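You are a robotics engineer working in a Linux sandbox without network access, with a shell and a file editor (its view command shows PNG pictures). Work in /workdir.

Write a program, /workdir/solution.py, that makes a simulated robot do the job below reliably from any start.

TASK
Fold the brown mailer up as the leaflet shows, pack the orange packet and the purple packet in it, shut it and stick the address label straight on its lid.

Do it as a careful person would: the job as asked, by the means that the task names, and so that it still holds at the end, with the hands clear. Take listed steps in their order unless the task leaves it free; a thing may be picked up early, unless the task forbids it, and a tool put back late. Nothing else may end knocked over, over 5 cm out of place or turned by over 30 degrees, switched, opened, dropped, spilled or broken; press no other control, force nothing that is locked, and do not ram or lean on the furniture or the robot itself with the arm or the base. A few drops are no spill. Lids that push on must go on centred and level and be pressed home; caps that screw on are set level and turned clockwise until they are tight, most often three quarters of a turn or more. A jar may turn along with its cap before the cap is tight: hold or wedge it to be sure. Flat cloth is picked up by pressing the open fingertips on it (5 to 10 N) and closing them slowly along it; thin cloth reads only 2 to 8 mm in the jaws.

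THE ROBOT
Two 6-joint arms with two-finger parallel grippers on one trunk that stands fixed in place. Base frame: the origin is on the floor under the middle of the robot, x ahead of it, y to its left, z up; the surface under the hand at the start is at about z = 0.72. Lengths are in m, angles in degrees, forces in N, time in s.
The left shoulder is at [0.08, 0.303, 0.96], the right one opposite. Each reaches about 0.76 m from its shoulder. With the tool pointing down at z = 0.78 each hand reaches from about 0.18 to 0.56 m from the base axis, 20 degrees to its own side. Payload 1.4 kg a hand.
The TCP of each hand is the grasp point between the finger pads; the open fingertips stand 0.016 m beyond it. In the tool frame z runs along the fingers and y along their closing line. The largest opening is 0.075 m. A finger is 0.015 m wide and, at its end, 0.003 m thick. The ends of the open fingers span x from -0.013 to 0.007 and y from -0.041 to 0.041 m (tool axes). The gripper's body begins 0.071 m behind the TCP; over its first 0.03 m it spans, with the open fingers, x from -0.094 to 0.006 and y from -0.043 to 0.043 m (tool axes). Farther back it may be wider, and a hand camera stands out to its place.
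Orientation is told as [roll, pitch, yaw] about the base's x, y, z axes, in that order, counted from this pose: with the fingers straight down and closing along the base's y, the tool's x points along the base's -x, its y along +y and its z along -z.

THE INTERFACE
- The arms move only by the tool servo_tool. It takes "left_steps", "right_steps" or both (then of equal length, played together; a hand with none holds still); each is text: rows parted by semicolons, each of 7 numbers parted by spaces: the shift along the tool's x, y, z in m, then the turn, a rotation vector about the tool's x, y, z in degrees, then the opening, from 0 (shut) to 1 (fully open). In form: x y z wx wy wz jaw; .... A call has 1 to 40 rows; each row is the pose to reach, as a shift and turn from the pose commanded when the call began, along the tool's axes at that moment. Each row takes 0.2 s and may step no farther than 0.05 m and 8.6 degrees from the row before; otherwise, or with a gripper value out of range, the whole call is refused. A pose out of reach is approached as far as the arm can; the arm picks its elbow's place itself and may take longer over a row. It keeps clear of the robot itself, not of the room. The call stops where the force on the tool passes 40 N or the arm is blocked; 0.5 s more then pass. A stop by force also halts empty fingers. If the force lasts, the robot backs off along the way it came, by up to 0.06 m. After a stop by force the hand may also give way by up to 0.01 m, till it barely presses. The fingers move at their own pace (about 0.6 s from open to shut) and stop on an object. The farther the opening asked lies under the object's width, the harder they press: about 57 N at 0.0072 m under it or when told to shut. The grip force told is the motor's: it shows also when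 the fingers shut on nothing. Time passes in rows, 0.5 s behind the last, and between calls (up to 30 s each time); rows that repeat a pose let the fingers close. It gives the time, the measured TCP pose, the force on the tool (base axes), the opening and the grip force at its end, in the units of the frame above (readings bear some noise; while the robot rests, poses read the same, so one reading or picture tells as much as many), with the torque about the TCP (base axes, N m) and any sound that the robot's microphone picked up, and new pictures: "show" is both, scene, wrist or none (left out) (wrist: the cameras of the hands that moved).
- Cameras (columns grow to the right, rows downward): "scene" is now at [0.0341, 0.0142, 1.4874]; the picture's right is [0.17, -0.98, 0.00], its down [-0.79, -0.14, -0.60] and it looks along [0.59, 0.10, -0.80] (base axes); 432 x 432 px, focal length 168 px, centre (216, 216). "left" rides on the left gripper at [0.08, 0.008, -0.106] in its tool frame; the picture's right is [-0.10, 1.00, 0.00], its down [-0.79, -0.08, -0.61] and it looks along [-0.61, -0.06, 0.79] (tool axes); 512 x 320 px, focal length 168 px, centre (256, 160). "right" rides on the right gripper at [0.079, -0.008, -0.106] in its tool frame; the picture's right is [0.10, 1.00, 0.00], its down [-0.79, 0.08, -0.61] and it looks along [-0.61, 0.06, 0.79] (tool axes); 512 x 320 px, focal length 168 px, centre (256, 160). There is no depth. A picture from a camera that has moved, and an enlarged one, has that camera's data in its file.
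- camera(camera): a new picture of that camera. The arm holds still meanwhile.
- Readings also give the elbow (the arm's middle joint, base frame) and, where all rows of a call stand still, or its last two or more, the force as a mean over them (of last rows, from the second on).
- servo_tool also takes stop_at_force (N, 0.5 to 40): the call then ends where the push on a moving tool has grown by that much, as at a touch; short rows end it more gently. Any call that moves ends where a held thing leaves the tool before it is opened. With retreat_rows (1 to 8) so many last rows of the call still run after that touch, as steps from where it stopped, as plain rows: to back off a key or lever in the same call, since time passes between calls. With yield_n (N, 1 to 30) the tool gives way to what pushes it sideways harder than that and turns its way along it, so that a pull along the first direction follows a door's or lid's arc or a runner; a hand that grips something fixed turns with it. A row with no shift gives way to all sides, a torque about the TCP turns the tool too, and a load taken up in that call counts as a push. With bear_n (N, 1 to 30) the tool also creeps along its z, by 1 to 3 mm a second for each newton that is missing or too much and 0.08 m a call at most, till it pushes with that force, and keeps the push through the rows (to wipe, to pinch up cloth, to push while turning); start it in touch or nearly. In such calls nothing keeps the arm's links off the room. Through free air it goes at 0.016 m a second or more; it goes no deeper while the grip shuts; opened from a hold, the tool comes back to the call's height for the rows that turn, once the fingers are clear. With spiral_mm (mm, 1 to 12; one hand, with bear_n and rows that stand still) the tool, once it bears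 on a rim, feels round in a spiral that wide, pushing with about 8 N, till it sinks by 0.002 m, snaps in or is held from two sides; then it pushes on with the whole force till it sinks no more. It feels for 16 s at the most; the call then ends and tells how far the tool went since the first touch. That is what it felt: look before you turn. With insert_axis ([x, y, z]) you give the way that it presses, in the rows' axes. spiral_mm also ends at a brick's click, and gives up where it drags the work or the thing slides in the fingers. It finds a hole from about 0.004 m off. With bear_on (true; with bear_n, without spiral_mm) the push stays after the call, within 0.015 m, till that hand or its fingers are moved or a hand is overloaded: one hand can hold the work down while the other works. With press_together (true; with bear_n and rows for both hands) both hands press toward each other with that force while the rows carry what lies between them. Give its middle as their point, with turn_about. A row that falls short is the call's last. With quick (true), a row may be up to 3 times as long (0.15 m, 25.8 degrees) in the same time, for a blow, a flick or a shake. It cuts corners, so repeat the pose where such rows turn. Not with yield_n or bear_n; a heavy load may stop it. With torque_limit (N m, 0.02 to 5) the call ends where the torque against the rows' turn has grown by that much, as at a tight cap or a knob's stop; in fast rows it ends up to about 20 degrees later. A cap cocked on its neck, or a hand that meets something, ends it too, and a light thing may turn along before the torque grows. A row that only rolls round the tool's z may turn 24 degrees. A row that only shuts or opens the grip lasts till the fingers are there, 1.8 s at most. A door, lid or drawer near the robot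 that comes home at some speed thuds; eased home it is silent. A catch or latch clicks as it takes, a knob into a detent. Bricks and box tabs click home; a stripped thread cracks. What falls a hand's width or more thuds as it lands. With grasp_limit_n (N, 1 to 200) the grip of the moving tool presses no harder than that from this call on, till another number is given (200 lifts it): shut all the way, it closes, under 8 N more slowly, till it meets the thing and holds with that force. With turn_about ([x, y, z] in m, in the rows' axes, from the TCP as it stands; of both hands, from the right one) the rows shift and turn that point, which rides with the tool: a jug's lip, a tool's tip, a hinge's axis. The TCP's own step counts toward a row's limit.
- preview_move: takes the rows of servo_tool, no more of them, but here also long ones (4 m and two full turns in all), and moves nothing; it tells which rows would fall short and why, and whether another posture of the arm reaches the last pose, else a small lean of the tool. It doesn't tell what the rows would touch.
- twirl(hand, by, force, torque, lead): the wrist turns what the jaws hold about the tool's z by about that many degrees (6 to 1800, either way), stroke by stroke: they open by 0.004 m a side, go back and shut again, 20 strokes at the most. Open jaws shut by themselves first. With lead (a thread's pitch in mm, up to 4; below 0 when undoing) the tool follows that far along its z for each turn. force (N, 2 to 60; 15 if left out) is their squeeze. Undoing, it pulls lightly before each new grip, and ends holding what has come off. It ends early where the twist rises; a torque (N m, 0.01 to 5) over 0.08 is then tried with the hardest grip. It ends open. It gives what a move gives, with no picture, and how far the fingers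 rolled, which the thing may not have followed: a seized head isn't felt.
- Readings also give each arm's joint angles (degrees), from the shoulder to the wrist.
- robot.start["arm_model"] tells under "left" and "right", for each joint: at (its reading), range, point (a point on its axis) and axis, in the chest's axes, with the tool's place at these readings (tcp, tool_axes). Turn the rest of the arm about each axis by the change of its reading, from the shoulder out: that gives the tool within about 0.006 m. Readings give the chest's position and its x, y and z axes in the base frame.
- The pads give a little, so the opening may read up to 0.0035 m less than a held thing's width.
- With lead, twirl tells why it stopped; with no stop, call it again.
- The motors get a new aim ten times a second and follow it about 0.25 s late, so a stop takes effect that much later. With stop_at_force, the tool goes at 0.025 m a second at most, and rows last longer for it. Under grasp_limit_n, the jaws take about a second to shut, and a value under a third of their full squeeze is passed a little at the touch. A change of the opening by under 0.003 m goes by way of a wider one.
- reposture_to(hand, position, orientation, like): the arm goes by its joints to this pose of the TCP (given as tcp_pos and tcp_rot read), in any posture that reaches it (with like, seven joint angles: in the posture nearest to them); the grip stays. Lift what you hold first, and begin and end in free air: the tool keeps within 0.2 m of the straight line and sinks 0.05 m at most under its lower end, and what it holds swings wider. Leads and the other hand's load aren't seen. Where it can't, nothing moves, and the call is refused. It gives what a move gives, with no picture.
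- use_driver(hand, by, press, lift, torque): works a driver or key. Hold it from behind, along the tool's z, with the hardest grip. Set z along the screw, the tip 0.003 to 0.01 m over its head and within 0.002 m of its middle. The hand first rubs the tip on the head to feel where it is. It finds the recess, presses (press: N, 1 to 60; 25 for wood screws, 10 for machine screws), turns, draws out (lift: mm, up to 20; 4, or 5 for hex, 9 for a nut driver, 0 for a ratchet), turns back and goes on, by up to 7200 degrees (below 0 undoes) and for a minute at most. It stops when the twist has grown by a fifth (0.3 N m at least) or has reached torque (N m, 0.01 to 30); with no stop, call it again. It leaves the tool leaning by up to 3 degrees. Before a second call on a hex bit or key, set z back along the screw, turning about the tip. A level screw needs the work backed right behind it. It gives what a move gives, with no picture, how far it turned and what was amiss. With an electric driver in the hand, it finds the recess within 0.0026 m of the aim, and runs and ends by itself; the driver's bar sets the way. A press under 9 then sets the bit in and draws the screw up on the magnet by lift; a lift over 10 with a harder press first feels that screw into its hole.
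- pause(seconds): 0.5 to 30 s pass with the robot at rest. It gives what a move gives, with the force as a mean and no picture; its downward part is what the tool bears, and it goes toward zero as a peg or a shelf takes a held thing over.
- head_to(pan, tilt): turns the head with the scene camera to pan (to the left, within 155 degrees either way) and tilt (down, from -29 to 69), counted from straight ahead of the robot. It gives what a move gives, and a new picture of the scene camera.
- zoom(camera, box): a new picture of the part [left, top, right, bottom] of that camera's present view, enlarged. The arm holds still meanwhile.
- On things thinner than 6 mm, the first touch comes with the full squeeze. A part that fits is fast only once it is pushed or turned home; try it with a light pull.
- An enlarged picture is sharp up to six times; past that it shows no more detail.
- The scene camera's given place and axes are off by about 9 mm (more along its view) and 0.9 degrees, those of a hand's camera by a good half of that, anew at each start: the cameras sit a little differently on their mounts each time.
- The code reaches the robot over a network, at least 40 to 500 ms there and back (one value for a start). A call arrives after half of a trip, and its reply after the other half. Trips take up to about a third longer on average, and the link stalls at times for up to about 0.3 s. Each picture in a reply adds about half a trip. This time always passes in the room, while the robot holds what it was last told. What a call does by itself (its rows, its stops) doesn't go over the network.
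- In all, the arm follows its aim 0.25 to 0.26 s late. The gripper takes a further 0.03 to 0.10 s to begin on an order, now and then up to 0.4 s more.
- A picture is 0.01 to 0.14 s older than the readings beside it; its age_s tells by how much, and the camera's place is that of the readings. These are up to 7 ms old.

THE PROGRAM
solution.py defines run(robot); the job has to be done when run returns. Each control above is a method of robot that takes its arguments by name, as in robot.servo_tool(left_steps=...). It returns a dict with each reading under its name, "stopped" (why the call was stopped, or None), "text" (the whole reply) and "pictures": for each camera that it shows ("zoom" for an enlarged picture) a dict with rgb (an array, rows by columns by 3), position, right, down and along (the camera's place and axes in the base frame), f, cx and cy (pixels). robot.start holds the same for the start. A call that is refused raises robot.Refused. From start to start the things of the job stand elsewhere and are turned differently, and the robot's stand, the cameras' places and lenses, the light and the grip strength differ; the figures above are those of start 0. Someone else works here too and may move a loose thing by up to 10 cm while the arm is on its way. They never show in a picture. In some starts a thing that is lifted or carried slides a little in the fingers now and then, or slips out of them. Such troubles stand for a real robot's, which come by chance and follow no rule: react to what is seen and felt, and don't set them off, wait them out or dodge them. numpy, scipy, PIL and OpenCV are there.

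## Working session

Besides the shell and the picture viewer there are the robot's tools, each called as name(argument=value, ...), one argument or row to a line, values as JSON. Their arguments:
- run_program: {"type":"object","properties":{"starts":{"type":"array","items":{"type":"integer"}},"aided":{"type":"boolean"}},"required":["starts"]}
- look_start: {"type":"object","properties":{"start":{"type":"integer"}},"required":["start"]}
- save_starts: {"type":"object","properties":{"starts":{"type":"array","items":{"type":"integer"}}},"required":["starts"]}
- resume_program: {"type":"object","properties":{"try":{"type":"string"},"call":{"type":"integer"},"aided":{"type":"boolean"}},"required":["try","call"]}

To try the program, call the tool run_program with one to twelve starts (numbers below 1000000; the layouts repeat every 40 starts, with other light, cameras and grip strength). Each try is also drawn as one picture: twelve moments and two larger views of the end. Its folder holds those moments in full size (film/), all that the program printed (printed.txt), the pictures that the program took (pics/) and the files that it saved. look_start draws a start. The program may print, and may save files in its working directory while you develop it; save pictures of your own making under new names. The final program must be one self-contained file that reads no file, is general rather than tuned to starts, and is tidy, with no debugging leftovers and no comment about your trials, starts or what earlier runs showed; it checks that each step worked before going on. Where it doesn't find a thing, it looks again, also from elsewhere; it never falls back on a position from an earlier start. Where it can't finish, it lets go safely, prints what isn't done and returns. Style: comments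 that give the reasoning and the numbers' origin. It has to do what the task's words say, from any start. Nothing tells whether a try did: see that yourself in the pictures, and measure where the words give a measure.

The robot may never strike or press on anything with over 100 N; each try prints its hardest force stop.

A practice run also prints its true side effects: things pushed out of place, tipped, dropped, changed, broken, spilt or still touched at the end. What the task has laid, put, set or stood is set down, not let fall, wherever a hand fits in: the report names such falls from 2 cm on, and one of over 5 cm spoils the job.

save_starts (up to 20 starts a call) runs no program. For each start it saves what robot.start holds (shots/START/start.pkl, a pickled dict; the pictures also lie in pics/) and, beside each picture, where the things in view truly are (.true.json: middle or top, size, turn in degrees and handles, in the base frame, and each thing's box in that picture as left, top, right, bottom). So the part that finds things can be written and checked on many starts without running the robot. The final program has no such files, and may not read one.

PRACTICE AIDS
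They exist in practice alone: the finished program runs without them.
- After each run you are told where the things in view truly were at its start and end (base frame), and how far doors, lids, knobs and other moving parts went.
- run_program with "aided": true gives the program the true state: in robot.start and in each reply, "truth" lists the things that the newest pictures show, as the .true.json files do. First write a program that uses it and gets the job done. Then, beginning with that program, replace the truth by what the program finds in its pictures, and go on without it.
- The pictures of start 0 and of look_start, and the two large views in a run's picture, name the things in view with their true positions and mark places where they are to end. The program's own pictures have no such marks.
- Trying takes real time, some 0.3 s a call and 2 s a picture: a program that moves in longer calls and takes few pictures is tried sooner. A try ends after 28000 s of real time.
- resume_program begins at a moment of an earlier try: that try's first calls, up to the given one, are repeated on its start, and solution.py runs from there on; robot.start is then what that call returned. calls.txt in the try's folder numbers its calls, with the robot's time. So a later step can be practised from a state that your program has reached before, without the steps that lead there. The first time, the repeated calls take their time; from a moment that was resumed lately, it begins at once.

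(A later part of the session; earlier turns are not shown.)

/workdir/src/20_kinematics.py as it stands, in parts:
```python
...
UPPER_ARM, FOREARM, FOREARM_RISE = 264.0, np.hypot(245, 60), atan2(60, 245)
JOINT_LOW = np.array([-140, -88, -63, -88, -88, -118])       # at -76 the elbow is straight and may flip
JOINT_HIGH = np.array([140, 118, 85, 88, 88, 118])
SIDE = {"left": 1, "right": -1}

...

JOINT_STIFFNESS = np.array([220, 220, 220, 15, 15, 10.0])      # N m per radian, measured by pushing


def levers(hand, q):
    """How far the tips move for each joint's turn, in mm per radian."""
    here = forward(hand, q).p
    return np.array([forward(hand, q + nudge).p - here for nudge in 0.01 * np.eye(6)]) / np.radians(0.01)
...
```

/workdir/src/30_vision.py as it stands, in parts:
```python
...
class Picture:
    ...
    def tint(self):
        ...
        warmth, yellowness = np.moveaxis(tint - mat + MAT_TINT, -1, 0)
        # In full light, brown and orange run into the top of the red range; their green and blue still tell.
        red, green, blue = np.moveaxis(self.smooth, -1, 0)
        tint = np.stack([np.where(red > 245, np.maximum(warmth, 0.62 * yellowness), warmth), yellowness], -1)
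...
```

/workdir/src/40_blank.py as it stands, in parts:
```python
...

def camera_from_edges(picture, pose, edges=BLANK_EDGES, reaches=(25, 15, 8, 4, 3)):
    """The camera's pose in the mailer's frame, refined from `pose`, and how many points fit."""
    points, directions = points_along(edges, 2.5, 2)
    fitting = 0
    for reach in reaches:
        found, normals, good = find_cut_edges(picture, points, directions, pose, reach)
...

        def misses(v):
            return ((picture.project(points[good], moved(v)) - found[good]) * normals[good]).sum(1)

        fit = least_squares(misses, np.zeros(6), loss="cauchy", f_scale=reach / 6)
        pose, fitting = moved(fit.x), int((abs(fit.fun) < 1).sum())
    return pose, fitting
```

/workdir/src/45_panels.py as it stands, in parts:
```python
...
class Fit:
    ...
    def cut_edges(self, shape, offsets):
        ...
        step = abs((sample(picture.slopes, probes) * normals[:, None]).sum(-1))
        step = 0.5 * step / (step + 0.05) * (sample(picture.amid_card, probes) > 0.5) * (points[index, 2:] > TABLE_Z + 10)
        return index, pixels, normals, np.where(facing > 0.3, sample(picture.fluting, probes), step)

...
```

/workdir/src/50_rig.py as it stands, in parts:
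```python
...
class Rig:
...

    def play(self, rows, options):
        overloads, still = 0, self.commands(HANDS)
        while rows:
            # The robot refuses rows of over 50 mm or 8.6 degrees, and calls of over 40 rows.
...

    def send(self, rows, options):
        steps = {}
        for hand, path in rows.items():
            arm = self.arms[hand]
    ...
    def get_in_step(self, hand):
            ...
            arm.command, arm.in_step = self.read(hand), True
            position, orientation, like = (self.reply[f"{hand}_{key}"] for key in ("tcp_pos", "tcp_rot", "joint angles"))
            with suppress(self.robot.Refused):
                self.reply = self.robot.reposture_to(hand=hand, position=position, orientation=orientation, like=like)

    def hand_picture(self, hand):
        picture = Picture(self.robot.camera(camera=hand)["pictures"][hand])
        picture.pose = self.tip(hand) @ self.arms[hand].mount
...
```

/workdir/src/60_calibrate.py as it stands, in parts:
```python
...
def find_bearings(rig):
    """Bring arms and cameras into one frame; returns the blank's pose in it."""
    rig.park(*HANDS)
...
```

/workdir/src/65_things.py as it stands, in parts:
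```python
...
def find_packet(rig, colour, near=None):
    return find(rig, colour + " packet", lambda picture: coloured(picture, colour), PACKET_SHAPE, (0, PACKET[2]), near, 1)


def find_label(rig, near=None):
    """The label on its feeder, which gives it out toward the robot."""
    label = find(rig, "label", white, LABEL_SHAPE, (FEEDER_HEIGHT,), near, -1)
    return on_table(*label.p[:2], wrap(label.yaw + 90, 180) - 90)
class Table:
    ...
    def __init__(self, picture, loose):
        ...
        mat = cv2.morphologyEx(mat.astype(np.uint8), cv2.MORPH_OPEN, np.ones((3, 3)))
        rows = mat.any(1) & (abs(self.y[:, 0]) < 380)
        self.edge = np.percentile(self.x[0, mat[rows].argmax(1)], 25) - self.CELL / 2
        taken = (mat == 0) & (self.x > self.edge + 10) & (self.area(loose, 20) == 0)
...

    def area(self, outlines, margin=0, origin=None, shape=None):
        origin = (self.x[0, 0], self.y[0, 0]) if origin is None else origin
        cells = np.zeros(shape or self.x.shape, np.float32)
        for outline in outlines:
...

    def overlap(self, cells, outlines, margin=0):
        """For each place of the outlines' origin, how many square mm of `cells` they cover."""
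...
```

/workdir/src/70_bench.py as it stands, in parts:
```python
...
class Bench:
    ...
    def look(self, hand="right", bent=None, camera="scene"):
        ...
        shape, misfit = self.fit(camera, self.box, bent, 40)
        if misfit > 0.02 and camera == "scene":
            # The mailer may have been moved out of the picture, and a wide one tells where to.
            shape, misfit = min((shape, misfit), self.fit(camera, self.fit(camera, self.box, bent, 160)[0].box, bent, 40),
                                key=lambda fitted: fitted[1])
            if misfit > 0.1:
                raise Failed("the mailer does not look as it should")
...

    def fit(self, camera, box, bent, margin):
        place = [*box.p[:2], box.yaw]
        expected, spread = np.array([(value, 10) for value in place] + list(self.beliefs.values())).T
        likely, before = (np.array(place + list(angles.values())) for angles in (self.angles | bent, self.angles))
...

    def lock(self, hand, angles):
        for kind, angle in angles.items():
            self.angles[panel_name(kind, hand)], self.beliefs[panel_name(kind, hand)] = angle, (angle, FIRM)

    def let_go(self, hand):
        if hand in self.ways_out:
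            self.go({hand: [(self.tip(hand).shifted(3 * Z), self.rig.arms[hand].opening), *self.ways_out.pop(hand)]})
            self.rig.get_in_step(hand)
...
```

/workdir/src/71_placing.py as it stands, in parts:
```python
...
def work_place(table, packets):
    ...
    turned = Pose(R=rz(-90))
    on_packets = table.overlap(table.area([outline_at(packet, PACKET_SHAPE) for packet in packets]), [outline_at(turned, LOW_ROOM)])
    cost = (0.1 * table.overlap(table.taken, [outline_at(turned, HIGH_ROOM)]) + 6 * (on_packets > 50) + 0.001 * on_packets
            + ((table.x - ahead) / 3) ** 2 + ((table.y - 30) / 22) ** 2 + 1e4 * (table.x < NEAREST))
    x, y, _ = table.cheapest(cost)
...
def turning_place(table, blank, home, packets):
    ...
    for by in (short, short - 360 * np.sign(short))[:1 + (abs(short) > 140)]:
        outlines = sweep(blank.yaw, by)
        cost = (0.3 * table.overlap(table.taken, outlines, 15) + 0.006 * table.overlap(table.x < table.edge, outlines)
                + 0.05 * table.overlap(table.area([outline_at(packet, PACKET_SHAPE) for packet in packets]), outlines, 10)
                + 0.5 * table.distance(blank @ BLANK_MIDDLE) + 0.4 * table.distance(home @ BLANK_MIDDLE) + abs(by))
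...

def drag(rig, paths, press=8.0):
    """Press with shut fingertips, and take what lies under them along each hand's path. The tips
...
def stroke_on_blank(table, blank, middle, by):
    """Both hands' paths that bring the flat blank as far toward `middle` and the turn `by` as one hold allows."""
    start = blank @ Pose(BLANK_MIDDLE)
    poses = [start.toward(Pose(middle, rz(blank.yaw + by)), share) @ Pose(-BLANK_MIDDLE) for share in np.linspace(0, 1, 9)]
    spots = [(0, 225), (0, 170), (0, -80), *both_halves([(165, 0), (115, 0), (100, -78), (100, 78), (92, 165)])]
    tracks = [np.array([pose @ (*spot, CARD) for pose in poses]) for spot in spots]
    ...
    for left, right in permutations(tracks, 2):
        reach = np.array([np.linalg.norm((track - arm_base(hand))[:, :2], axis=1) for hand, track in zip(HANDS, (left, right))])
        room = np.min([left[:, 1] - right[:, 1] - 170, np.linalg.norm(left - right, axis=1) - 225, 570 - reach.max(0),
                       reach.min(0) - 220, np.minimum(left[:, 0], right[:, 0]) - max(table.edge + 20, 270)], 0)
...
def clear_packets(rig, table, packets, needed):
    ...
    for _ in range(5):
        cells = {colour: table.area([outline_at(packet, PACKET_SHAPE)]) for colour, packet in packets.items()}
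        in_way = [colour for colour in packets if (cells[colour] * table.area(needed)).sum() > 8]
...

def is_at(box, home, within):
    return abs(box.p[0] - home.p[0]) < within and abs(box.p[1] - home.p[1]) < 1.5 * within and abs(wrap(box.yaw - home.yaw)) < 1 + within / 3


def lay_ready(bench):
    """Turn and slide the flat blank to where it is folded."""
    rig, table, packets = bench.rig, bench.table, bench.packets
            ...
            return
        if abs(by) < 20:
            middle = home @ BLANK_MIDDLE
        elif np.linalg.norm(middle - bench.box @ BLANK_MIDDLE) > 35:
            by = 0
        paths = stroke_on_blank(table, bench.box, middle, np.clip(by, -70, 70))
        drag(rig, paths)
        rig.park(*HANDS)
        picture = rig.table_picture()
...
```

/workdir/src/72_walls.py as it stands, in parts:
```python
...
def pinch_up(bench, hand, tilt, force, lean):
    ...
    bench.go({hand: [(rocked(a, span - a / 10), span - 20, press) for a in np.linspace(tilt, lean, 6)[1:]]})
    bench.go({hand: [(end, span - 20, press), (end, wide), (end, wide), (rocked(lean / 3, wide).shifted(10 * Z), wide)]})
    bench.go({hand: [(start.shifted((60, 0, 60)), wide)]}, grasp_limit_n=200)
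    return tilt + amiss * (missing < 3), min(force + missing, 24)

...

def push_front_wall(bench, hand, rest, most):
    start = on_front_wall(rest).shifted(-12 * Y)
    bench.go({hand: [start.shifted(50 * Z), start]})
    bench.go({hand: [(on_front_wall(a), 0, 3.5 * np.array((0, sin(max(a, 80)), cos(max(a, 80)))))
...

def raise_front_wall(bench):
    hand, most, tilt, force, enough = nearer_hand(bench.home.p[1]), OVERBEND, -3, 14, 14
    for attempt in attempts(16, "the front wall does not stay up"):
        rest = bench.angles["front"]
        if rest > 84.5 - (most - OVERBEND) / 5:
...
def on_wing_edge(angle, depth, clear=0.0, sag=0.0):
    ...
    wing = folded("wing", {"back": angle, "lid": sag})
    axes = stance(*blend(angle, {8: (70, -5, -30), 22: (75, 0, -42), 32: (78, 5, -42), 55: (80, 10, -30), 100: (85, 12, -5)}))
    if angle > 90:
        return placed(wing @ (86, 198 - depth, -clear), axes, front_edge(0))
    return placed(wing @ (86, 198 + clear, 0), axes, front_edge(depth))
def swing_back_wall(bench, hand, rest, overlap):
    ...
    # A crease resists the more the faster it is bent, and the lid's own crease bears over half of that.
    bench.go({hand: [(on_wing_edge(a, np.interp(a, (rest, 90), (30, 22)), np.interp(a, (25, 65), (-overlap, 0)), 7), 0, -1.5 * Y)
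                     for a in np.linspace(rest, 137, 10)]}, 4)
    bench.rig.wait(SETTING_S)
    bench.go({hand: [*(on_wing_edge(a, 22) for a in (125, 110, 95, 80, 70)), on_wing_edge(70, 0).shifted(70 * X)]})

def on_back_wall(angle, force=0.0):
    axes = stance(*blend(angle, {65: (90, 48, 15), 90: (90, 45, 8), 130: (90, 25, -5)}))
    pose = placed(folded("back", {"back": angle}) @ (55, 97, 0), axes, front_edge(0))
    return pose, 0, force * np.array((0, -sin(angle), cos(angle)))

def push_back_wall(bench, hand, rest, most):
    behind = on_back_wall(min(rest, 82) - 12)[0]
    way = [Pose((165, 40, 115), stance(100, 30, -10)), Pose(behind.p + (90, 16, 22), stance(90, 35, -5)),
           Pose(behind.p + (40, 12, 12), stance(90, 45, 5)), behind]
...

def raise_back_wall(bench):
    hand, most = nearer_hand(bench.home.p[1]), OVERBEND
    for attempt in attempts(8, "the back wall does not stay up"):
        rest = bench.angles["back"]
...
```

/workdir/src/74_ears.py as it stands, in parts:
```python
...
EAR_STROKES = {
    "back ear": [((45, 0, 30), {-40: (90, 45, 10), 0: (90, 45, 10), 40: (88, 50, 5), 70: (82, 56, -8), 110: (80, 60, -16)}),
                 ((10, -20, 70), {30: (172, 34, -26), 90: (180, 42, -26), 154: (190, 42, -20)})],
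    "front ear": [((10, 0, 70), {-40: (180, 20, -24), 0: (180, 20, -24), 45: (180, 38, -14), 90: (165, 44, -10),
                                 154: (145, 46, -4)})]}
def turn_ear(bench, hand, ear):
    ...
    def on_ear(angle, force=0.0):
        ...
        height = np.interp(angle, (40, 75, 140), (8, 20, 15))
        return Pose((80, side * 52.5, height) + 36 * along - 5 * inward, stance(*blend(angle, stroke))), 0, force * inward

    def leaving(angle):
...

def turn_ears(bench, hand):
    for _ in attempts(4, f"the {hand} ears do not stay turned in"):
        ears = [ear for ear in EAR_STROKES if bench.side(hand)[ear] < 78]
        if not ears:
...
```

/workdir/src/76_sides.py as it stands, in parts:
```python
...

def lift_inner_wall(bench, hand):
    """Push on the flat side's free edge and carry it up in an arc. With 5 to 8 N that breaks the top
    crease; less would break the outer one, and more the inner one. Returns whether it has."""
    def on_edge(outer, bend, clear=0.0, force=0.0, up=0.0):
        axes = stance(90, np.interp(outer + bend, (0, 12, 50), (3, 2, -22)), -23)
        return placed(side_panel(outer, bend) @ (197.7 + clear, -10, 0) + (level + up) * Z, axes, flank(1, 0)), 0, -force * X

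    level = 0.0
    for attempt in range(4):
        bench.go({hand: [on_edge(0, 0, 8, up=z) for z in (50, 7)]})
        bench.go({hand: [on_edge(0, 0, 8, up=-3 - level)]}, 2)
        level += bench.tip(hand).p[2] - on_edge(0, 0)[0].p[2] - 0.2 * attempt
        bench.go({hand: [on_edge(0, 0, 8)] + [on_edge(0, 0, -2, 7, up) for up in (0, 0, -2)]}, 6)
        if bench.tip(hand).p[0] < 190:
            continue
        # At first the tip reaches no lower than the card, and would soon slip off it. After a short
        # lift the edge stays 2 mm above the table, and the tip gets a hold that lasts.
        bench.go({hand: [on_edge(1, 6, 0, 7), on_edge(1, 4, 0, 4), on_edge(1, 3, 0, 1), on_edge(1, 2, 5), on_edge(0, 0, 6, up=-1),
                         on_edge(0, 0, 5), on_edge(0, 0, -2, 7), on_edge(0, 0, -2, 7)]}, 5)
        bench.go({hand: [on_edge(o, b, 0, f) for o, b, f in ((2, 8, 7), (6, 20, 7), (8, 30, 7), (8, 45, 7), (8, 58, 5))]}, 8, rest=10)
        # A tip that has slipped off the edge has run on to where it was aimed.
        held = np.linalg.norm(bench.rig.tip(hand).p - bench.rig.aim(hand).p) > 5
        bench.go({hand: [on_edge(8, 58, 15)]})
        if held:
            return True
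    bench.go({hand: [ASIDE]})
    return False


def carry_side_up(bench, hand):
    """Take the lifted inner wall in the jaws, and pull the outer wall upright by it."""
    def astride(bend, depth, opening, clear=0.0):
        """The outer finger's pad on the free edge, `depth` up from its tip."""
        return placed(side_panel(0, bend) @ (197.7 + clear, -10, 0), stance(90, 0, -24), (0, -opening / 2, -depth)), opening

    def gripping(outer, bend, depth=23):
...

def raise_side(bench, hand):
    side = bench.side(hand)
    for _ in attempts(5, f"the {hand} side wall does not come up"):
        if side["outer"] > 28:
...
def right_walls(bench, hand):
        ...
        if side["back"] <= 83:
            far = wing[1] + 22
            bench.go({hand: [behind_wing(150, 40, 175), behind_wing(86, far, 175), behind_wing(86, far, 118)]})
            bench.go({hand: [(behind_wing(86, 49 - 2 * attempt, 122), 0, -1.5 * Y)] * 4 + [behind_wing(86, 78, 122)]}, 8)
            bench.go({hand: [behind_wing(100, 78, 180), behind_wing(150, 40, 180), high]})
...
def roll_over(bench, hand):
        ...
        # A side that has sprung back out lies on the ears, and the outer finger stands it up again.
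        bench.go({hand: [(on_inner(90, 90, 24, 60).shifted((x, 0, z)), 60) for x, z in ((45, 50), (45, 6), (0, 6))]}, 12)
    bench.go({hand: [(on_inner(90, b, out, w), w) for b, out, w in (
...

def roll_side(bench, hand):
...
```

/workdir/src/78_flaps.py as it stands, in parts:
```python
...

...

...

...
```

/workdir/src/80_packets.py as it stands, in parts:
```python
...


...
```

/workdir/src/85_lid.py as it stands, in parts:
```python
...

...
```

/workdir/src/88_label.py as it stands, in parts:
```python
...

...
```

```bash
cd /workdir && cat > /tmp/tidy1.py <<'E'
exec(open('dev/ed.py').read())
# ---- kinematics
sub('''JOINT_LOW = np.array([-140, -88, -63, -88, -88, -118])       # at -76 the elbow is straight and may flip
JOINT_HIGH = np.array([140, 118, 85, 88, 88, 118])
''','''# The joints are kept inside the model's ranges, and the elbow off -76, where it is straight and may flip.
JOINT_LOW = np.array([-140, -88, -63, -88, -88, -118])
JOINT_HIGH = np.array([140, 118, 85, 88, 88, 118])
JOINT_STIFFNESS = np.array([220, 220, 220, 15, 15, 10.0])      # N m per radian, measured by pushing
''')
sub('''

JOINT_STIFFNESS = np.array([220, 220, 220, 15, 15, 10.0])      # N m per radian, measured by pushing


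def levers''','''

def levers''')
# ---- vision
sub('''        # In full light, brown and orange run into the top of the red range; their green and blue still tell.
''','''        # In full light, brown and orange run into the top of the red range. Their green and blue
        # still tell, since the first number of both their tints is about 0.62 of the second.
''')
sub('''    """The camera's pose in the mailer's frame, refined from `pose`, and how many points fit."""
    points, directions = points_along(edges, 2.5, 2)
    fitting = 0
    for reach in reaches:''','''    """The camera's pose in the blank's frame, refined from `pose`, and how many points fit within a pixel."""
    points, directions = points_along(BLANK_EDGES, 2.5, 2)
    # The first reach, in pixels, covers the 6 degrees by which a hand's reading may be off.
    for reach in (25, 15, 8, 4, 3):''')
sub('def camera_from_edges(picture, pose, edges=BLANK_EDGES, reaches=(25, 15, 8, 4, 3)):','def camera_from_edges(picture, pose):')
# ---- panels
sub('''        step = 0.5 * step / (step + 0.05) * (sample(picture.amid_card, probes) > 0.5) * (points[index, 2:] > TABLE_Z + 10)
''','''        raised = points[index, 2:] > TABLE_Z + 10
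        step = 0.5 * step / (step + 0.05) * (sample(picture.amid_card, probes) > 0.5) * raised
''')
# ---- rig
sub('''            position, orientation, like = (self.reply[f"{hand}_{key}"] for key in ("tcp_pos", "tcp_rot", "joint angles"))
            with suppress(self.robot.Refused):
                self.reply = self.robot.reposture_to(hand=hand, position=position, orientation=orientation, like=like)
''','''            with suppress(self.robot.Refused):
                self.reply = self.robot.reposture_to(
                    hand=hand, position=self.reply[hand + "_tcp_pos"], orientation=self.reply[hand + "_tcp_rot"],
                    like=self.reply[hand + "_joint angles"])
''')
sub('''    def play(self, rows, options):
''','''    def play(self, rows, options):
        """Send rows of {hand: (pose as read, opening)} in as few calls as the robot takes."""
''')
sub('''    def send(self, rows, options):
''','''    def send(self, rows, options):
        """One call of servo_tool, whose rows are shifts and turns of the TCP from its last command."""
''')
# ---- calibration
sub('''    def misses(v):
        target, arms = unpack(v)
''','''    def misses(v):
        """Each in units of its likely size: a view is good to 1 mm and 0.25 degrees, and the errors
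        that the task's text gives come to 1.5 degrees a joint and 0.4 about each axis of a mount."""
        target, arms = unpack(v)
''')
sub('''    """Bring arms and cameras into one frame; returns the blank's pose in it."""''',
'''    """Bring arms and cameras into one frame; returns the blank's pose in it. If the blank
    has been moved meanwhile, the views disagree, and they are taken again."""''')
# ---- things
sub('''    return find(rig, colour + " packet", lambda picture: coloured(picture, colour), PACKET_SHAPE, (0, PACKET[2]), near, 1)
''','''    return find(rig, colour + " packet", lambda picture: coloured(picture, colour),
                PACKET_SHAPE, (0, PACKET[2]), near, SIDE["left"])
''')
sub('(FEEDER_HEIGHT,), near, -1)','(FEEDER_HEIGHT,), near, SIDE["right"])')
sub('''    def area(self, outlines, margin=0, origin=None, shape=None):
''','''    def area(self, outlines, margin=0, origin=None, shape=None):
        """1 in the cells within `margin` of these outlines."""
''')
sub('''    def overlap(self, cells, outlines, margin=0):''','''    def under(self, packets):
        return self.area([outline_at(packet, PACKET_SHAPE) for packet in packets])

    def overlap(self, cells, outlines, margin=0):''')
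sub('''        rows = mat.any(1) & (abs(self.y[:, 0]) < 380)
''','''        rows = mat.any(1) & (abs(self.y[:, 0]) < 380)      # between the parked arms, its near edge is in view
''')
# ---- bench
sub('''        if misfit > 0.02 and camera == "scene":
            # The mailer may have been moved out of the picture, and a wide one tells where to.
            shape, misfit = min((shape, misfit), self.fit(camera, self.fit(camera, self.box, bent, 160)[0].box, bent, 40),
                                key=lambda fitted: fitted[1])
''','''        if misfit > 0.02 and camera == "scene":
            # A true fit leaves under 0.01. The mailer may have been moved, and a wide picture tells where to.
            rough, _ = self.fit(camera, self.box, bent, 160)
            shape, misfit = min((shape, misfit), self.fit(camera, rough.box, bent, 40), key=lambda fitted: fitted[1])
''')
sub('''    def fit(self, camera, box, bent, margin):
''','''    def fit(self, camera, box, bent, margin):
        """The Shape, and its misfit, in a new picture of the mailer at `box` and `margin` around it."""
''')
sub('''    def lock(self, hand, angles):
''','''    def lock(self, hand, angles):
        """Creases that the mailer's own form now holds need no more measuring."""
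''')
sub('''    def let_go(self, hand):
''','''    def let_go(self, hand):
        """If this hand holds the mailer down, ease it off and take it out the way it came."""
''')
# ---- placing
sub('''    on_packets = table.overlap(table.area([outline_at(packet, PACKET_SHAPE) for packet in packets]), [outline_at(turned, LOW_ROOM)])
    cost = (0.1 * table.overlap(table.taken, [outline_at(turned, HIGH_ROOM)]) + 6 * (on_packets > 50) + 0.001 * on_packets
''','''    # Packets can be slid aside, so they weigh little. The arms mind a shift ahead far more than one sideways.
    on_packets = table.overlap(table.under(packets), [outline_at(turned, LOW_ROOM)])
    cost = (0.1 * table.overlap(table.taken, [outline_at(turned, HIGH_ROOM)])
            + 6 * (on_packets > 50) + 0.001 * on_packets
''')
sub('''table.overlap(table.area([outline_at(packet, PACKET_SHAPE) for packet in packets]), outlines, 10)''','''table.overlap(table.under(packets), outlines, 10)''')
sub('''        outlines = sweep(blank.yaw, by)
''','''        outlines = sweep(blank.yaw, by)
        # Worst is to sweep against fixed things, then against packets, then over the table's edge.
''')
redef('''
def overshot(path):
    """The tips creep ahead of what they drag, by up to 8 mm, so they go that much farther than it has to."""
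    beyond = min(8, np.linalg.norm(path[-1].p - path[0].p) / 4)
    return path + [path[-1].shifted(unit(path[-1].p - path[-2].p + 1e-9) * beyond)]


def drag(rig, paths, press=8.0):
    """Press with shut fingertips, and take what lies under them along each hand's path. The tips
    grip it with a friction of 1, the table with 0.4. They go 20 mm at a time, and after each such
    stage the aim is set anew by how high they lie and how far they trail."""
    rig.move(30, **{hand: [(path[0].shifted(z * Z), 0) for z in (90, 12)] for hand, path in paths.items()})
    rig.move(5, **{hand: path[0].shifted(-4 * Z) for hand, path in paths.items()})
    corners = [{hand: (pose, 0) for hand, pose in zip(paths, poses)} for poses in zip(*map(overshot, paths.values()))]
    stages = [stage for start, end in zip(corners, corners[1:]) for stage in steps_between(start, end, 20, 90)]
    extra, ways = {hand: np.zeros(3) for hand in paths}, {}
    stages += stages[-1:] * 2
    for before, stage in zip(corners[:1] + stages, stages):
        goals = {hand: Pose((*pose.p[:2], rig.tip(hand).p[2]), pose.R) for hand, (pose, _) in stage.items()}
        if stage is not before:
            ways = {hand: stage[hand][0].p - before[hand][0].p for hand in paths}
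        forces = {hand: extra[hand] + press * (0.4 * way / (np.linalg.norm(way) + 1) - Z) for hand, way in ways.items()}
        rig.move(8, **{hand: pushing(hand, goal, forces[hand]) for hand, goal in goals.items()})
        for hand, goal in goals.items():
            extra[hand] += 0.1 * (goal.p - rig.tip(hand).p) * (1, 1, 0)
            extra[hand] *= min(1, 6 / (np.linalg.norm(extra[hand]) + 1e-9))
    rig.move(15, **{hand: [pushing(hand, rig.tip(hand), -press * Z), rig.tip(hand).shifted(2 * Z),
                           rig.tip(hand).shifted(90 * Z)] for hand in paths})
'''.replace('def overshot','def drag_XX',1).replace('def drag_XX','def drag',1).replace('def drag(path)','def drag (path)',1))
sub('def drag (path)','def overshot(path)')
sub('''    start = blank @ Pose(BLANK_MIDDLE)
    poses = [start.toward(Pose(middle, rz(blank.yaw + by)), share) @ Pose(-BLANK_MIDDLE) for share in np.linspace(0, 1, 9)]
''','''    start, end = blank @ Pose(BLANK_MIDDLE), Pose(middle, rz(blank.yaw + by))
    poses = [start.toward(end, share) @ Pose(-BLANK_MIDDLE) for share in np.linspace(0, 1, 9)]
''')
sub('''        reach = np.array([np.linalg.norm((track - arm_base(hand))[:, :2], axis=1) for hand, track in zip(HANDS, (left, right))])
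''','''        reach = np.linalg.norm([(track - arm_base(hand))[:, :2] for hand, track in zip(HANDS, (left, right))], axis=2)
        # The hands have to stay side by side and apart, within their arms' reach, and on the table.
''')
sub('''        cells = {colour: table.area([outline_at(packet, PACKET_SHAPE)]) for colour, packet in packets.items()}''',
'''        cells = {colour: table.under([packet]) for colour, packet in packets.items()}''')
sub('''    packets = table.area([outline_at(packet, PACKET_SHAPE) for packet in bench.packets.values()])
''','''    packets = table.under(bench.packets.values())
''')
redef('''
def is_at(box, home, within):
    """The arms mind an error ahead the most; a degree of yaw is 3 mm at the blank's ends."""
    ahead, aside, _ = abs(box.p - home.p)
    return ahead < within and aside < 1.5 * within and abs(wrap(box.yaw - home.yaw)) < 1 + within / 3
''')
sub('''        paths = stroke_on_blank(table, bench.box, middle, np.clip(by, -70, 70))
        drag(rig, paths)
''','''        drag(rig, stroke_on_blank(table, bench.box, middle, np.clip(by, -70, 70)))
''')
sub('''        if abs(by) < 20:
''','''        # A small turn is made on the way home; for a large one, the blank first goes to where it has room.
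        if abs(by) < 20:
''')
# ---- walls
sub('''    bench.go({hand: [(end, span - 20, press), (end, wide), (end, wide), (rocked(lean / 3, wide).shifted(10 * Z), wide)]})
''','''    bench.go({hand: [(end, span - 20, press), (end, wide), (end, wide),
                     (rocked(lean / 3, wide).shifted(10 * Z), wide)]})
''')
sub('''    axes = stance(*blend(angle, {8: (70, -5, -30), 22: (75, 0, -42), 32: (78, 5, -42), 55: (80, 10, -30), 100: (85, 12, -5)}))
''','''    axes = stance(*blend(angle, {8: (70, -5, -30), 22: (75, 0, -42), 32: (78, 5, -42),
                                 55: (80, 10, -30), 100: (85, 12, -5)}))
''')
sub('''    bench.go({hand: [(on_wing_edge(a, np.interp(a, (rest, 90), (30, 22)), np.interp(a, (25, 65), (-overlap, 0)), 7), 0, -1.5 * Y)
                     for a in np.linspace(rest, 137, 10)]}, 4)
''','''    arc = [on_wing_edge(a, np.interp(a, (rest, 90), (30, 22)), np.interp(a, (25, 65), (-overlap, 0)), sag=7)
           for a in np.linspace(rest, 137, 10)]
    bench.go({hand: [(pose, 0, -1.5 * Y) for pose in arc]}, 4)
''')
sub('''def push_front_wall(bench, hand, rest, most):
''','''def push_front_wall(bench, hand, rest, most):
    """Push the wall from the angle at which it rests over to `most`, and let it spring back to upright."""
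''')
sub('''def raise_front_wall(bench):
''','''def raise_front_wall(bench):
    """By its measured angle, the wall is pinched up, drawn up or pushed over: at 14 degrees its edge
    is 13 mm high, enough for the fingers' side, and from 36 degrees on it slides up them by itself."""
''')
sub('''def push_back_wall(bench, hand, rest, most):
''','''def push_back_wall(bench, hand, rest, most):
    """Reach round the ear to the back of the standing wall, and push it over to `most`."""
''')
sub('''def on_back_wall(angle, force=0.0):
''','''def on_back_wall(angle, force=0.0):
    """The waypoint with the tips on the wall's outer face, 10 mm under the lid's crease."""
''')
sub('''def raise_back_wall(bench):
''','''def raise_back_wall(bench):
    """Swing the wall up by the lid until a hand fits behind it, then push it over until it stays upright."""
''')
# ---- ears
sub('''    "back ear": [((45, 0, 30), {-40: (90, 45, 10), 0: (90, 45, 10), 40: (88, 50, 5), 70: (82, 56, -8), 110: (80, 60, -16)}),
''','''    "back ear": [((45, 0, 30), {-40: (90, 45, 10), 0: (90, 45, 10), 40: (88, 50, 5), 70: (82, 56, -8),
                                110: (80, 60, -16)}),
''')
sub('''        return Pose((80, side * 52.5, height) + 36 * along - 5 * inward, stance(*blend(angle, stroke))), 0, force * inward
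''','''        spot = (80, side * 52.5, height) + 36 * along - 5 * inward
        return Pose(spot, stance(*blend(angle, stroke))), 0, force * inward
''')
sub('''def turn_ears(bench, hand):
''','''def turn_ears(bench, hand):
    """From 78 degrees on, an ear's end is within 10 mm of its place, and the rising side wall does the rest."""
''')
# ---- sides
redef('''
def lift_inner_wall(bench, hand):
    """Push on the flat side's free edge and carry it up in an arc. With 5 to 8 N that breaks the top
    crease; less would break the outer one, and more the inner one. Returns whether it has."""
    def on_edge(outer, bend, clear=0.0, force=0.0, up=0.0):
        edge = side_panel(outer, bend) @ (197.7 + clear, -10, 0) + (level + up) * Z
        axes = stance(90, np.interp(outer + bend, (0, 12, 50), (3, 2, -22)), -23)
        return placed(edge, axes, flank(1, 0)), 0, -force * X

    level = 0.0
    for attempt in range(4):
        # The edge is only 3 mm high, so the tip first feels for the table's level beside it.
        bench.go({hand: [on_edge(0, 0, 8, up=z) for z in (50, 7)]})
        bench.go({hand: [on_edge(0, 0, 8, up=-3 - level)]}, 2)
        level += bench.tip(hand).p[2] - on_edge(0, 0)[0].p[2] - 0.2 * attempt
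        bench.go({hand: [on_edge(0, 0, 8)] + [on_edge(0, 0, -2, 7, up) for up in (0, 0, -2)]}, 6)
        if bench.tip(hand).p[0] < 190:      # it has ridden up onto the card
            continue
        # At first the tip reaches no lower than the card, and would soon slip off it. After a short
        # lift the edge stays 2 mm above the table, and the tip gets a hold that lasts.
        bench.go({hand: [on_edge(1, 6, 0, 7), on_edge(1, 4, 0, 4), on_edge(1, 3, 0, 1), on_edge(1, 2, 5),
                         on_edge(0, 0, 6, up=-1), on_edge(0, 0, 5), on_edge(0, 0, -2, 7), on_edge(0, 0, -2, 7)]}, 5)
        arc = (2, 8, 7), (6, 20, 7), (8, 30, 7), (8, 45, 7), (8, 58, 5)
        bench.go({hand: [on_edge(outer, bend, 0, force) for outer, bend, force in arc]}, 8, rest=10)
        # A tip that has slipped off the edge has run on to where it was aimed.
        held = np.linalg.norm(bench.rig.tip(hand).p - bench.rig.aim(hand).p) > 5
        bench.go({hand: [on_edge(8, 58, 15)]})
        if held:
            return True
    bench.go({hand: [ASIDE]})
    return False
''')
sub('''        return placed(side_panel(0, bend) @ (197.7 + clear, -10, 0), stance(90, 0, -24), (0, -opening / 2, -depth)), opening
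''','''        edge = side_panel(0, bend) @ (197.7 + clear, -10, 0)
        return placed(edge, stance(90, 0, -24), (0, -opening / 2, -depth)), opening
''')
sub('''            far = wing[1] + 22
''','''            far, upright = wing[1] + 22, behind_wing(86, 49 - 2 * attempt, 122)
''')
sub('''[(behind_wing(86, 49 - 2 * attempt, 122), 0, -1.5 * Y)] * 4''','''[(upright, 0, -1.5 * Y)] * 4''')
sub('''        bench.go({hand: [(on_inner(90, 90, 24, 60).shifted((x, 0, z)), 60) for x, z in ((45, 50), (45, 6), (0, 6))]}, 12)
''','''        start = on_inner(90, 90, 24, 60)
        bench.go({hand: [(start.shifted((x, 0, z)), 60) for x, z in ((45, 50), (45, 6), (0, 6))]}, 12)
''')
sub('''def raise_side(bench, hand):
''','''def raise_side(bench, hand):
    """Break the side's creases. Once pulled upright, the outer wall springs back to about 48 degrees."""
''')
sub('''def roll_side(bench, hand):
''','''def roll_side(bench, hand):
    """The tabs' click tells that the wall is locked."""
''')
# ---- wings
sub('''def bend_wing(bench, hand, most):
''','''def bend_wing(bench, hand, most):
    """Sweep the tips round the wing's crease, low on the upright lid, where the push hardly turns that."""
''')
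sub('''def fold_wing(bench, hand):
''','''def fold_wing(bench, hand):
    """A wing has to stand at least square to the lid to pass inside the side wall."""
''')
# ---- packets
sub('''        beside, ahead, high, low = holding(165, -60, 96), holding(-4, -60, 96), holding(-4, -14, 92), holding(-4, 0, level)
''','''        beside, ahead, low = holding(165, -60, 96), holding(-4, -60, 96), holding(-4, 0, level)
''')
sub('[ahead, high]','[ahead, holding(-4, -14, 92)]')
sub('''    picture = bench.rig.close_up(bench.box.p, 110)
    packet, contrast = match_outline(picture, coloured(picture, colour, 1), PACKET_SHAPE, (CARD + (layer + 1) * PACKET[2],),
                                     (0, 0), (45, 35), 1.5, range(0, 180, 5), bench.box)
    return (abs(outline_at(bench.box.inverse() @ packet, PACKET_SHAPE)) < (78, 54)).all() if contrast > 0.17 else is_laid
''','''    picture, top = bench.rig.close_up(bench.box.p, 110), CARD + (layer + 1) * PACKET[2]
    packet, contrast = match_outline(picture, coloured(picture, colour, 1), PACKET_SHAPE, (top,),
                                     (0, 0), (45, 35), 1.5, range(0, 180, 5), bench.box)
    corners = outline_at(bench.box.inverse() @ packet, PACKET_SHAPE)
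    return (abs(corners) < (78, 54)).all() if contrast > 0.17 else is_laid
''')
sub('''        frame, contrast = match_outline(picture, coloured(picture, colour), PACKET_SHAPE, (0, PACKET[2]), frame.p, (15, 15), 1,
                                        frame.yaw + np.arange(-9, 10, 1.5))
''','''        frame, contrast = match_outline(picture, coloured(picture, colour), PACKET_SHAPE, (0, PACKET[2]),
                                        frame.p, (15, 15), 1, frame.yaw + np.arange(-9, 10, 1.5))
''')
sub('''def pack(bench, colour, layer):
''','''def pack(bench, colour, layer):
    """The packets go one on the other: side by side they would leave the fingers no room."""
''')
# ---- lid
sub('''    for way in ((80, -62, 60, 62, 6, 0, 5), (85, -78, 59, 72, 3, 0, 5), (90, -86, 57, 72, 0, 0, 6), (90, -86, 57, 72, 0, 0, 12)):
''','''    for way in ((80, -62, 60, 62, 6, 0, 5), (85, -78, 59, 72, 3, 0, 5),
                (90, -86, 57, 72, 0, 0, 6), (90, -86, 57, 72, 0, 0, 12)):
''')
sub('''def shut_mailer(bench, hand="right"):
''','''def shut_mailer(bench, hand):
    """By the measured angles, crease the lid, fold its flap far enough to go in, or shut it."""
''')
sub('("shut the lid", shut_mailer)','("shut the lid", shut_mailer, "right")')
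# ---- label
sub('''    pose, contrast = match_outline(picture, white(picture), LABEL_SHAPE, (height,), (0, 0), (35, 35), 0.7, range(-30, 31), plane)
''','''    pose, contrast = match_outline(picture, white(picture), LABEL_SHAPE, (height,),
                                   (0, 0), (35, 35), 0.7, range(-30, 31), plane)
''')
sub('''def stick_label(bench):
''','''def stick_label(bench):
    """Peel the label off, measure how it sits in the fingers, lay it on the lid and press it down."""
''')
sub('''def survey(bench):
''','''def survey(bench):
    """Calibrate, find the packets and map the free part of the table."""
''')
E
python3 /tmp/tidy1.py && awk 'length>120{print FILENAME":"FNR": "$0}' src/*.py; cat >> dev/harness.py <<'E'
_cfe=camera_from_edges
def _cfe2(p,pose):
    r=_cfe(p,pose);log('edges',caller(),r[1]);return r
camera_from_edges=_cfe2
E
./mk.sh; diff <(cat old/src_150/71*) src/71* | head -120; cat dev/dry.py | head -30
```

```text
21,22c21,24
<     on_packets = table.overlap(table.area([outline_at(packet, PACKET_SHAPE) for packet in packets]), [outline_at(turned, LOW_ROOM)])
<     cost = (0.1 * table.overlap(table.taken, [outline_at(turned, HIGH_ROOM)]) + 6 * (on_packets > 50) + 0.001 * on_packets
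---
>     # Packets can be slid aside, so they weigh little. The arms mind a shift ahead far more than one sideways.
>     on_packets = table.overlap(table.under(packets), [outline_at(turned, LOW_ROOM)])
>     cost = (0.1 * table.overlap(table.taken, [outline_at(turned, HIGH_ROOM)])
>             + 6 * (on_packets > 50) + 0.001 * on_packets
38a41
>         # Worst is to sweep against fixed things, then against packets, then over the table's edge.
40c43
<                 + 0.05 * table.overlap(table.area([outline_at(packet, PACKET_SHAPE) for packet in packets]), outlines, 10)
---
>                 + 0.05 * table.overlap(table.under(packets), outlines, 10)
52a56,61
> def overshot(path):
>     """The tips creep ahead of what they drag, by up to 8 mm, so they go that much farther than it has to."""
>     beyond = min(8, np.linalg.norm(path[-1].p - path[0].p) / 4)
>     return path + [path[-1].shifted(unit(path[-1].p - path[-2].p + 1e-9) * beyond)]
> 
> 
59,62c68
<     # The tips creep ahead of what is under them, so they go a little farther than it has to.
<     paths = {hand: path + [path[-1].shifted(unit(path[-1].p - path[-2].p + 1e-9) * min(8, np.linalg.norm(path[-1].p - path[0].p) / 4))]
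<              for hand, path in paths.items()}
<     corners = [{hand: (pose, 0) for hand, pose in zip(paths, poses)} for poses in zip(*paths.values())]
---
>     corners = [{hand: (pose, 0) for hand, pose in zip(paths, poses)} for poses in zip(*map(overshot, paths.values()))]
70,71c76,77
<         rig.move(8, **{hand: pushing(hand, goal, extra[hand] + press * (0.4 * ways[hand] / (np.linalg.norm(ways[hand]) + 1) - Z))
<                        for hand, goal in goals.items()})
---
>         forces = {hand: extra[hand] + press * (0.4 * way / (np.linalg.norm(way) + 1) - Z) for hand, way in ways.items()}
>         rig.move(8, **{hand: pushing(hand, goal, forces[hand]) for hand, goal in goals.items()})
81,82c87,88
<     start = blank @ Pose(BLANK_MIDDLE)
<     poses = [start.toward(Pose(middle, rz(blank.yaw + by)), share) @ Pose(-BLANK_MIDDLE) for share in np.linspace(0, 1, 9)]
---
>     start, end = blank @ Pose(BLANK_MIDDLE), Pose(middle, rz(blank.yaw + by))
>     poses = [start.toward(end, share) @ Pose(-BLANK_MIDDLE) for share in np.linspace(0, 1, 9)]
87c93,94
<         reach = np.array([np.linalg.norm((track - arm_base(hand))[:, :2], axis=1) for hand, track in zip(HANDS, (left, right))])
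---
>         reach = np.linalg.norm([(track - arm_base(hand))[:, :2] for hand, track in zip(HANDS, (left, right))], axis=2)
>         # The hands have to stay side by side and apart, within their arms' reach, and on the table.
114c121
<         cells = {colour: table.area([outline_at(packet, PACKET_SHAPE)]) for colour, packet in packets.items()}
---
>         cells = {colour: table.under([packet]) for colour, packet in packets.items()}
130c137,139
<     return abs(box.p[0] - home.p[0]) < within and abs(box.p[1] - home.p[1]) < 1.5 * within and abs(wrap(box.yaw - home.yaw)) < 1 + within / 3
---
>     """The arms mind an error ahead the most; a degree of yaw is 3 mm at the blank's ends."""
>     ahead, aside, _ = abs(box.p - home.p)
>     return ahead < within and aside < 1.5 * within and abs(wrap(box.yaw - home.yaw)) < 1 + within / 3
141a151
>         # A small turn is made on the way home; for a large one, the blank first goes to where it has room.
146,147c156
<         paths = stroke_on_blank(table, bench.box, middle, np.clip(by, -70, 70))
<         drag(rig, paths)
---
>         drag(rig, stroke_on_blank(table, bench.box, middle, np.clip(by, -70, 70)))
exec(open('/workdir/dev/st.py').read());exec(open('/workdir/dev/handmodel.py').read())
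def caller():
    f=sys._getframe(2)
    while f.f_code.co_name in ('go','move','play','send','follow','settle','<listcomp>','<dictcomp>','let_go','hold_down','press_over','drag','feel_edge'): f=f.f_back
    return f.f_code.co_name
NEAR=np.array([(-94,43,-100),(-94,-43,-100),(100,0,-148),(-44,43,-205),(-44,-43,-205)],float)
class DryRig(Rig):
    def __init__(s):
        s.arms={h:Arm(h) for h in HANDS};s.clicks=0;s.rec={};s.gaps=False
        for h,a in s.arms.items(): a.command=hand_at((240,455*SIDE[h],950),10*SIDE[h]);a.as_read=a.true=lambda p:p
        s.at={h:a.command for h,a in s.arms.items()}
    def tip(s,h): return s.arms[h].command
    def width(s,h): return 3
    def wait(s,t): pass
    def get_in_step(s,h): pass
    def play(s,rows,o):
        c=caller()
        if c=='roll_over': s.clicks+=1
        for row in rows:
            for h,(p,w) in row.items(): s.arms[h].command,s.arms[h].opening=p,w
            for h,(p,w) in row.items():
                q=inverse(h,p);r=np.minimum(q-JOINT_LOW,JOINT_HIGH-q);r[2]=min(r[2],q[2]-JOINT_LOW[2]-1)
                e=s.rec.setdefault(c,[(99,),999,999]);e[0]=min(e[0],(r.min(),h[0]+str(r.argmin())));e[1]=min(e[1],(p@NEAR)[:,0].min())
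            if s.gaps: e[2]=min(e[2],gap(*[arm_parts(h,s.arms[h].command,s.arms[h].opening) for h in HANDS])[0])
def pushing(h,tip,f): return tip
def press_over(bench,hand,on_wall,side,most): bench.go({hand:[on_wall(most)]})
def _look(b,hand='right',bent=None,camera=None):
    b.angles|={panel_name(k,hand):a for k,a in (bent or {}).items()};return b.side(hand)
Bench.look=_look
def dry(x,y,yaw,gaps=False,**ang):
```

```bash
cd /workdir && python3 - <<'E'
exec(open('dev/ed.py').read())
sub('"""The packets go one on the other: side by side they would leave the fingers no room."""','"""The packets go one on the other in the middle, clear of where the wings and the flap come down."""')
E
./mk.sh
```

```text
(no output)
```

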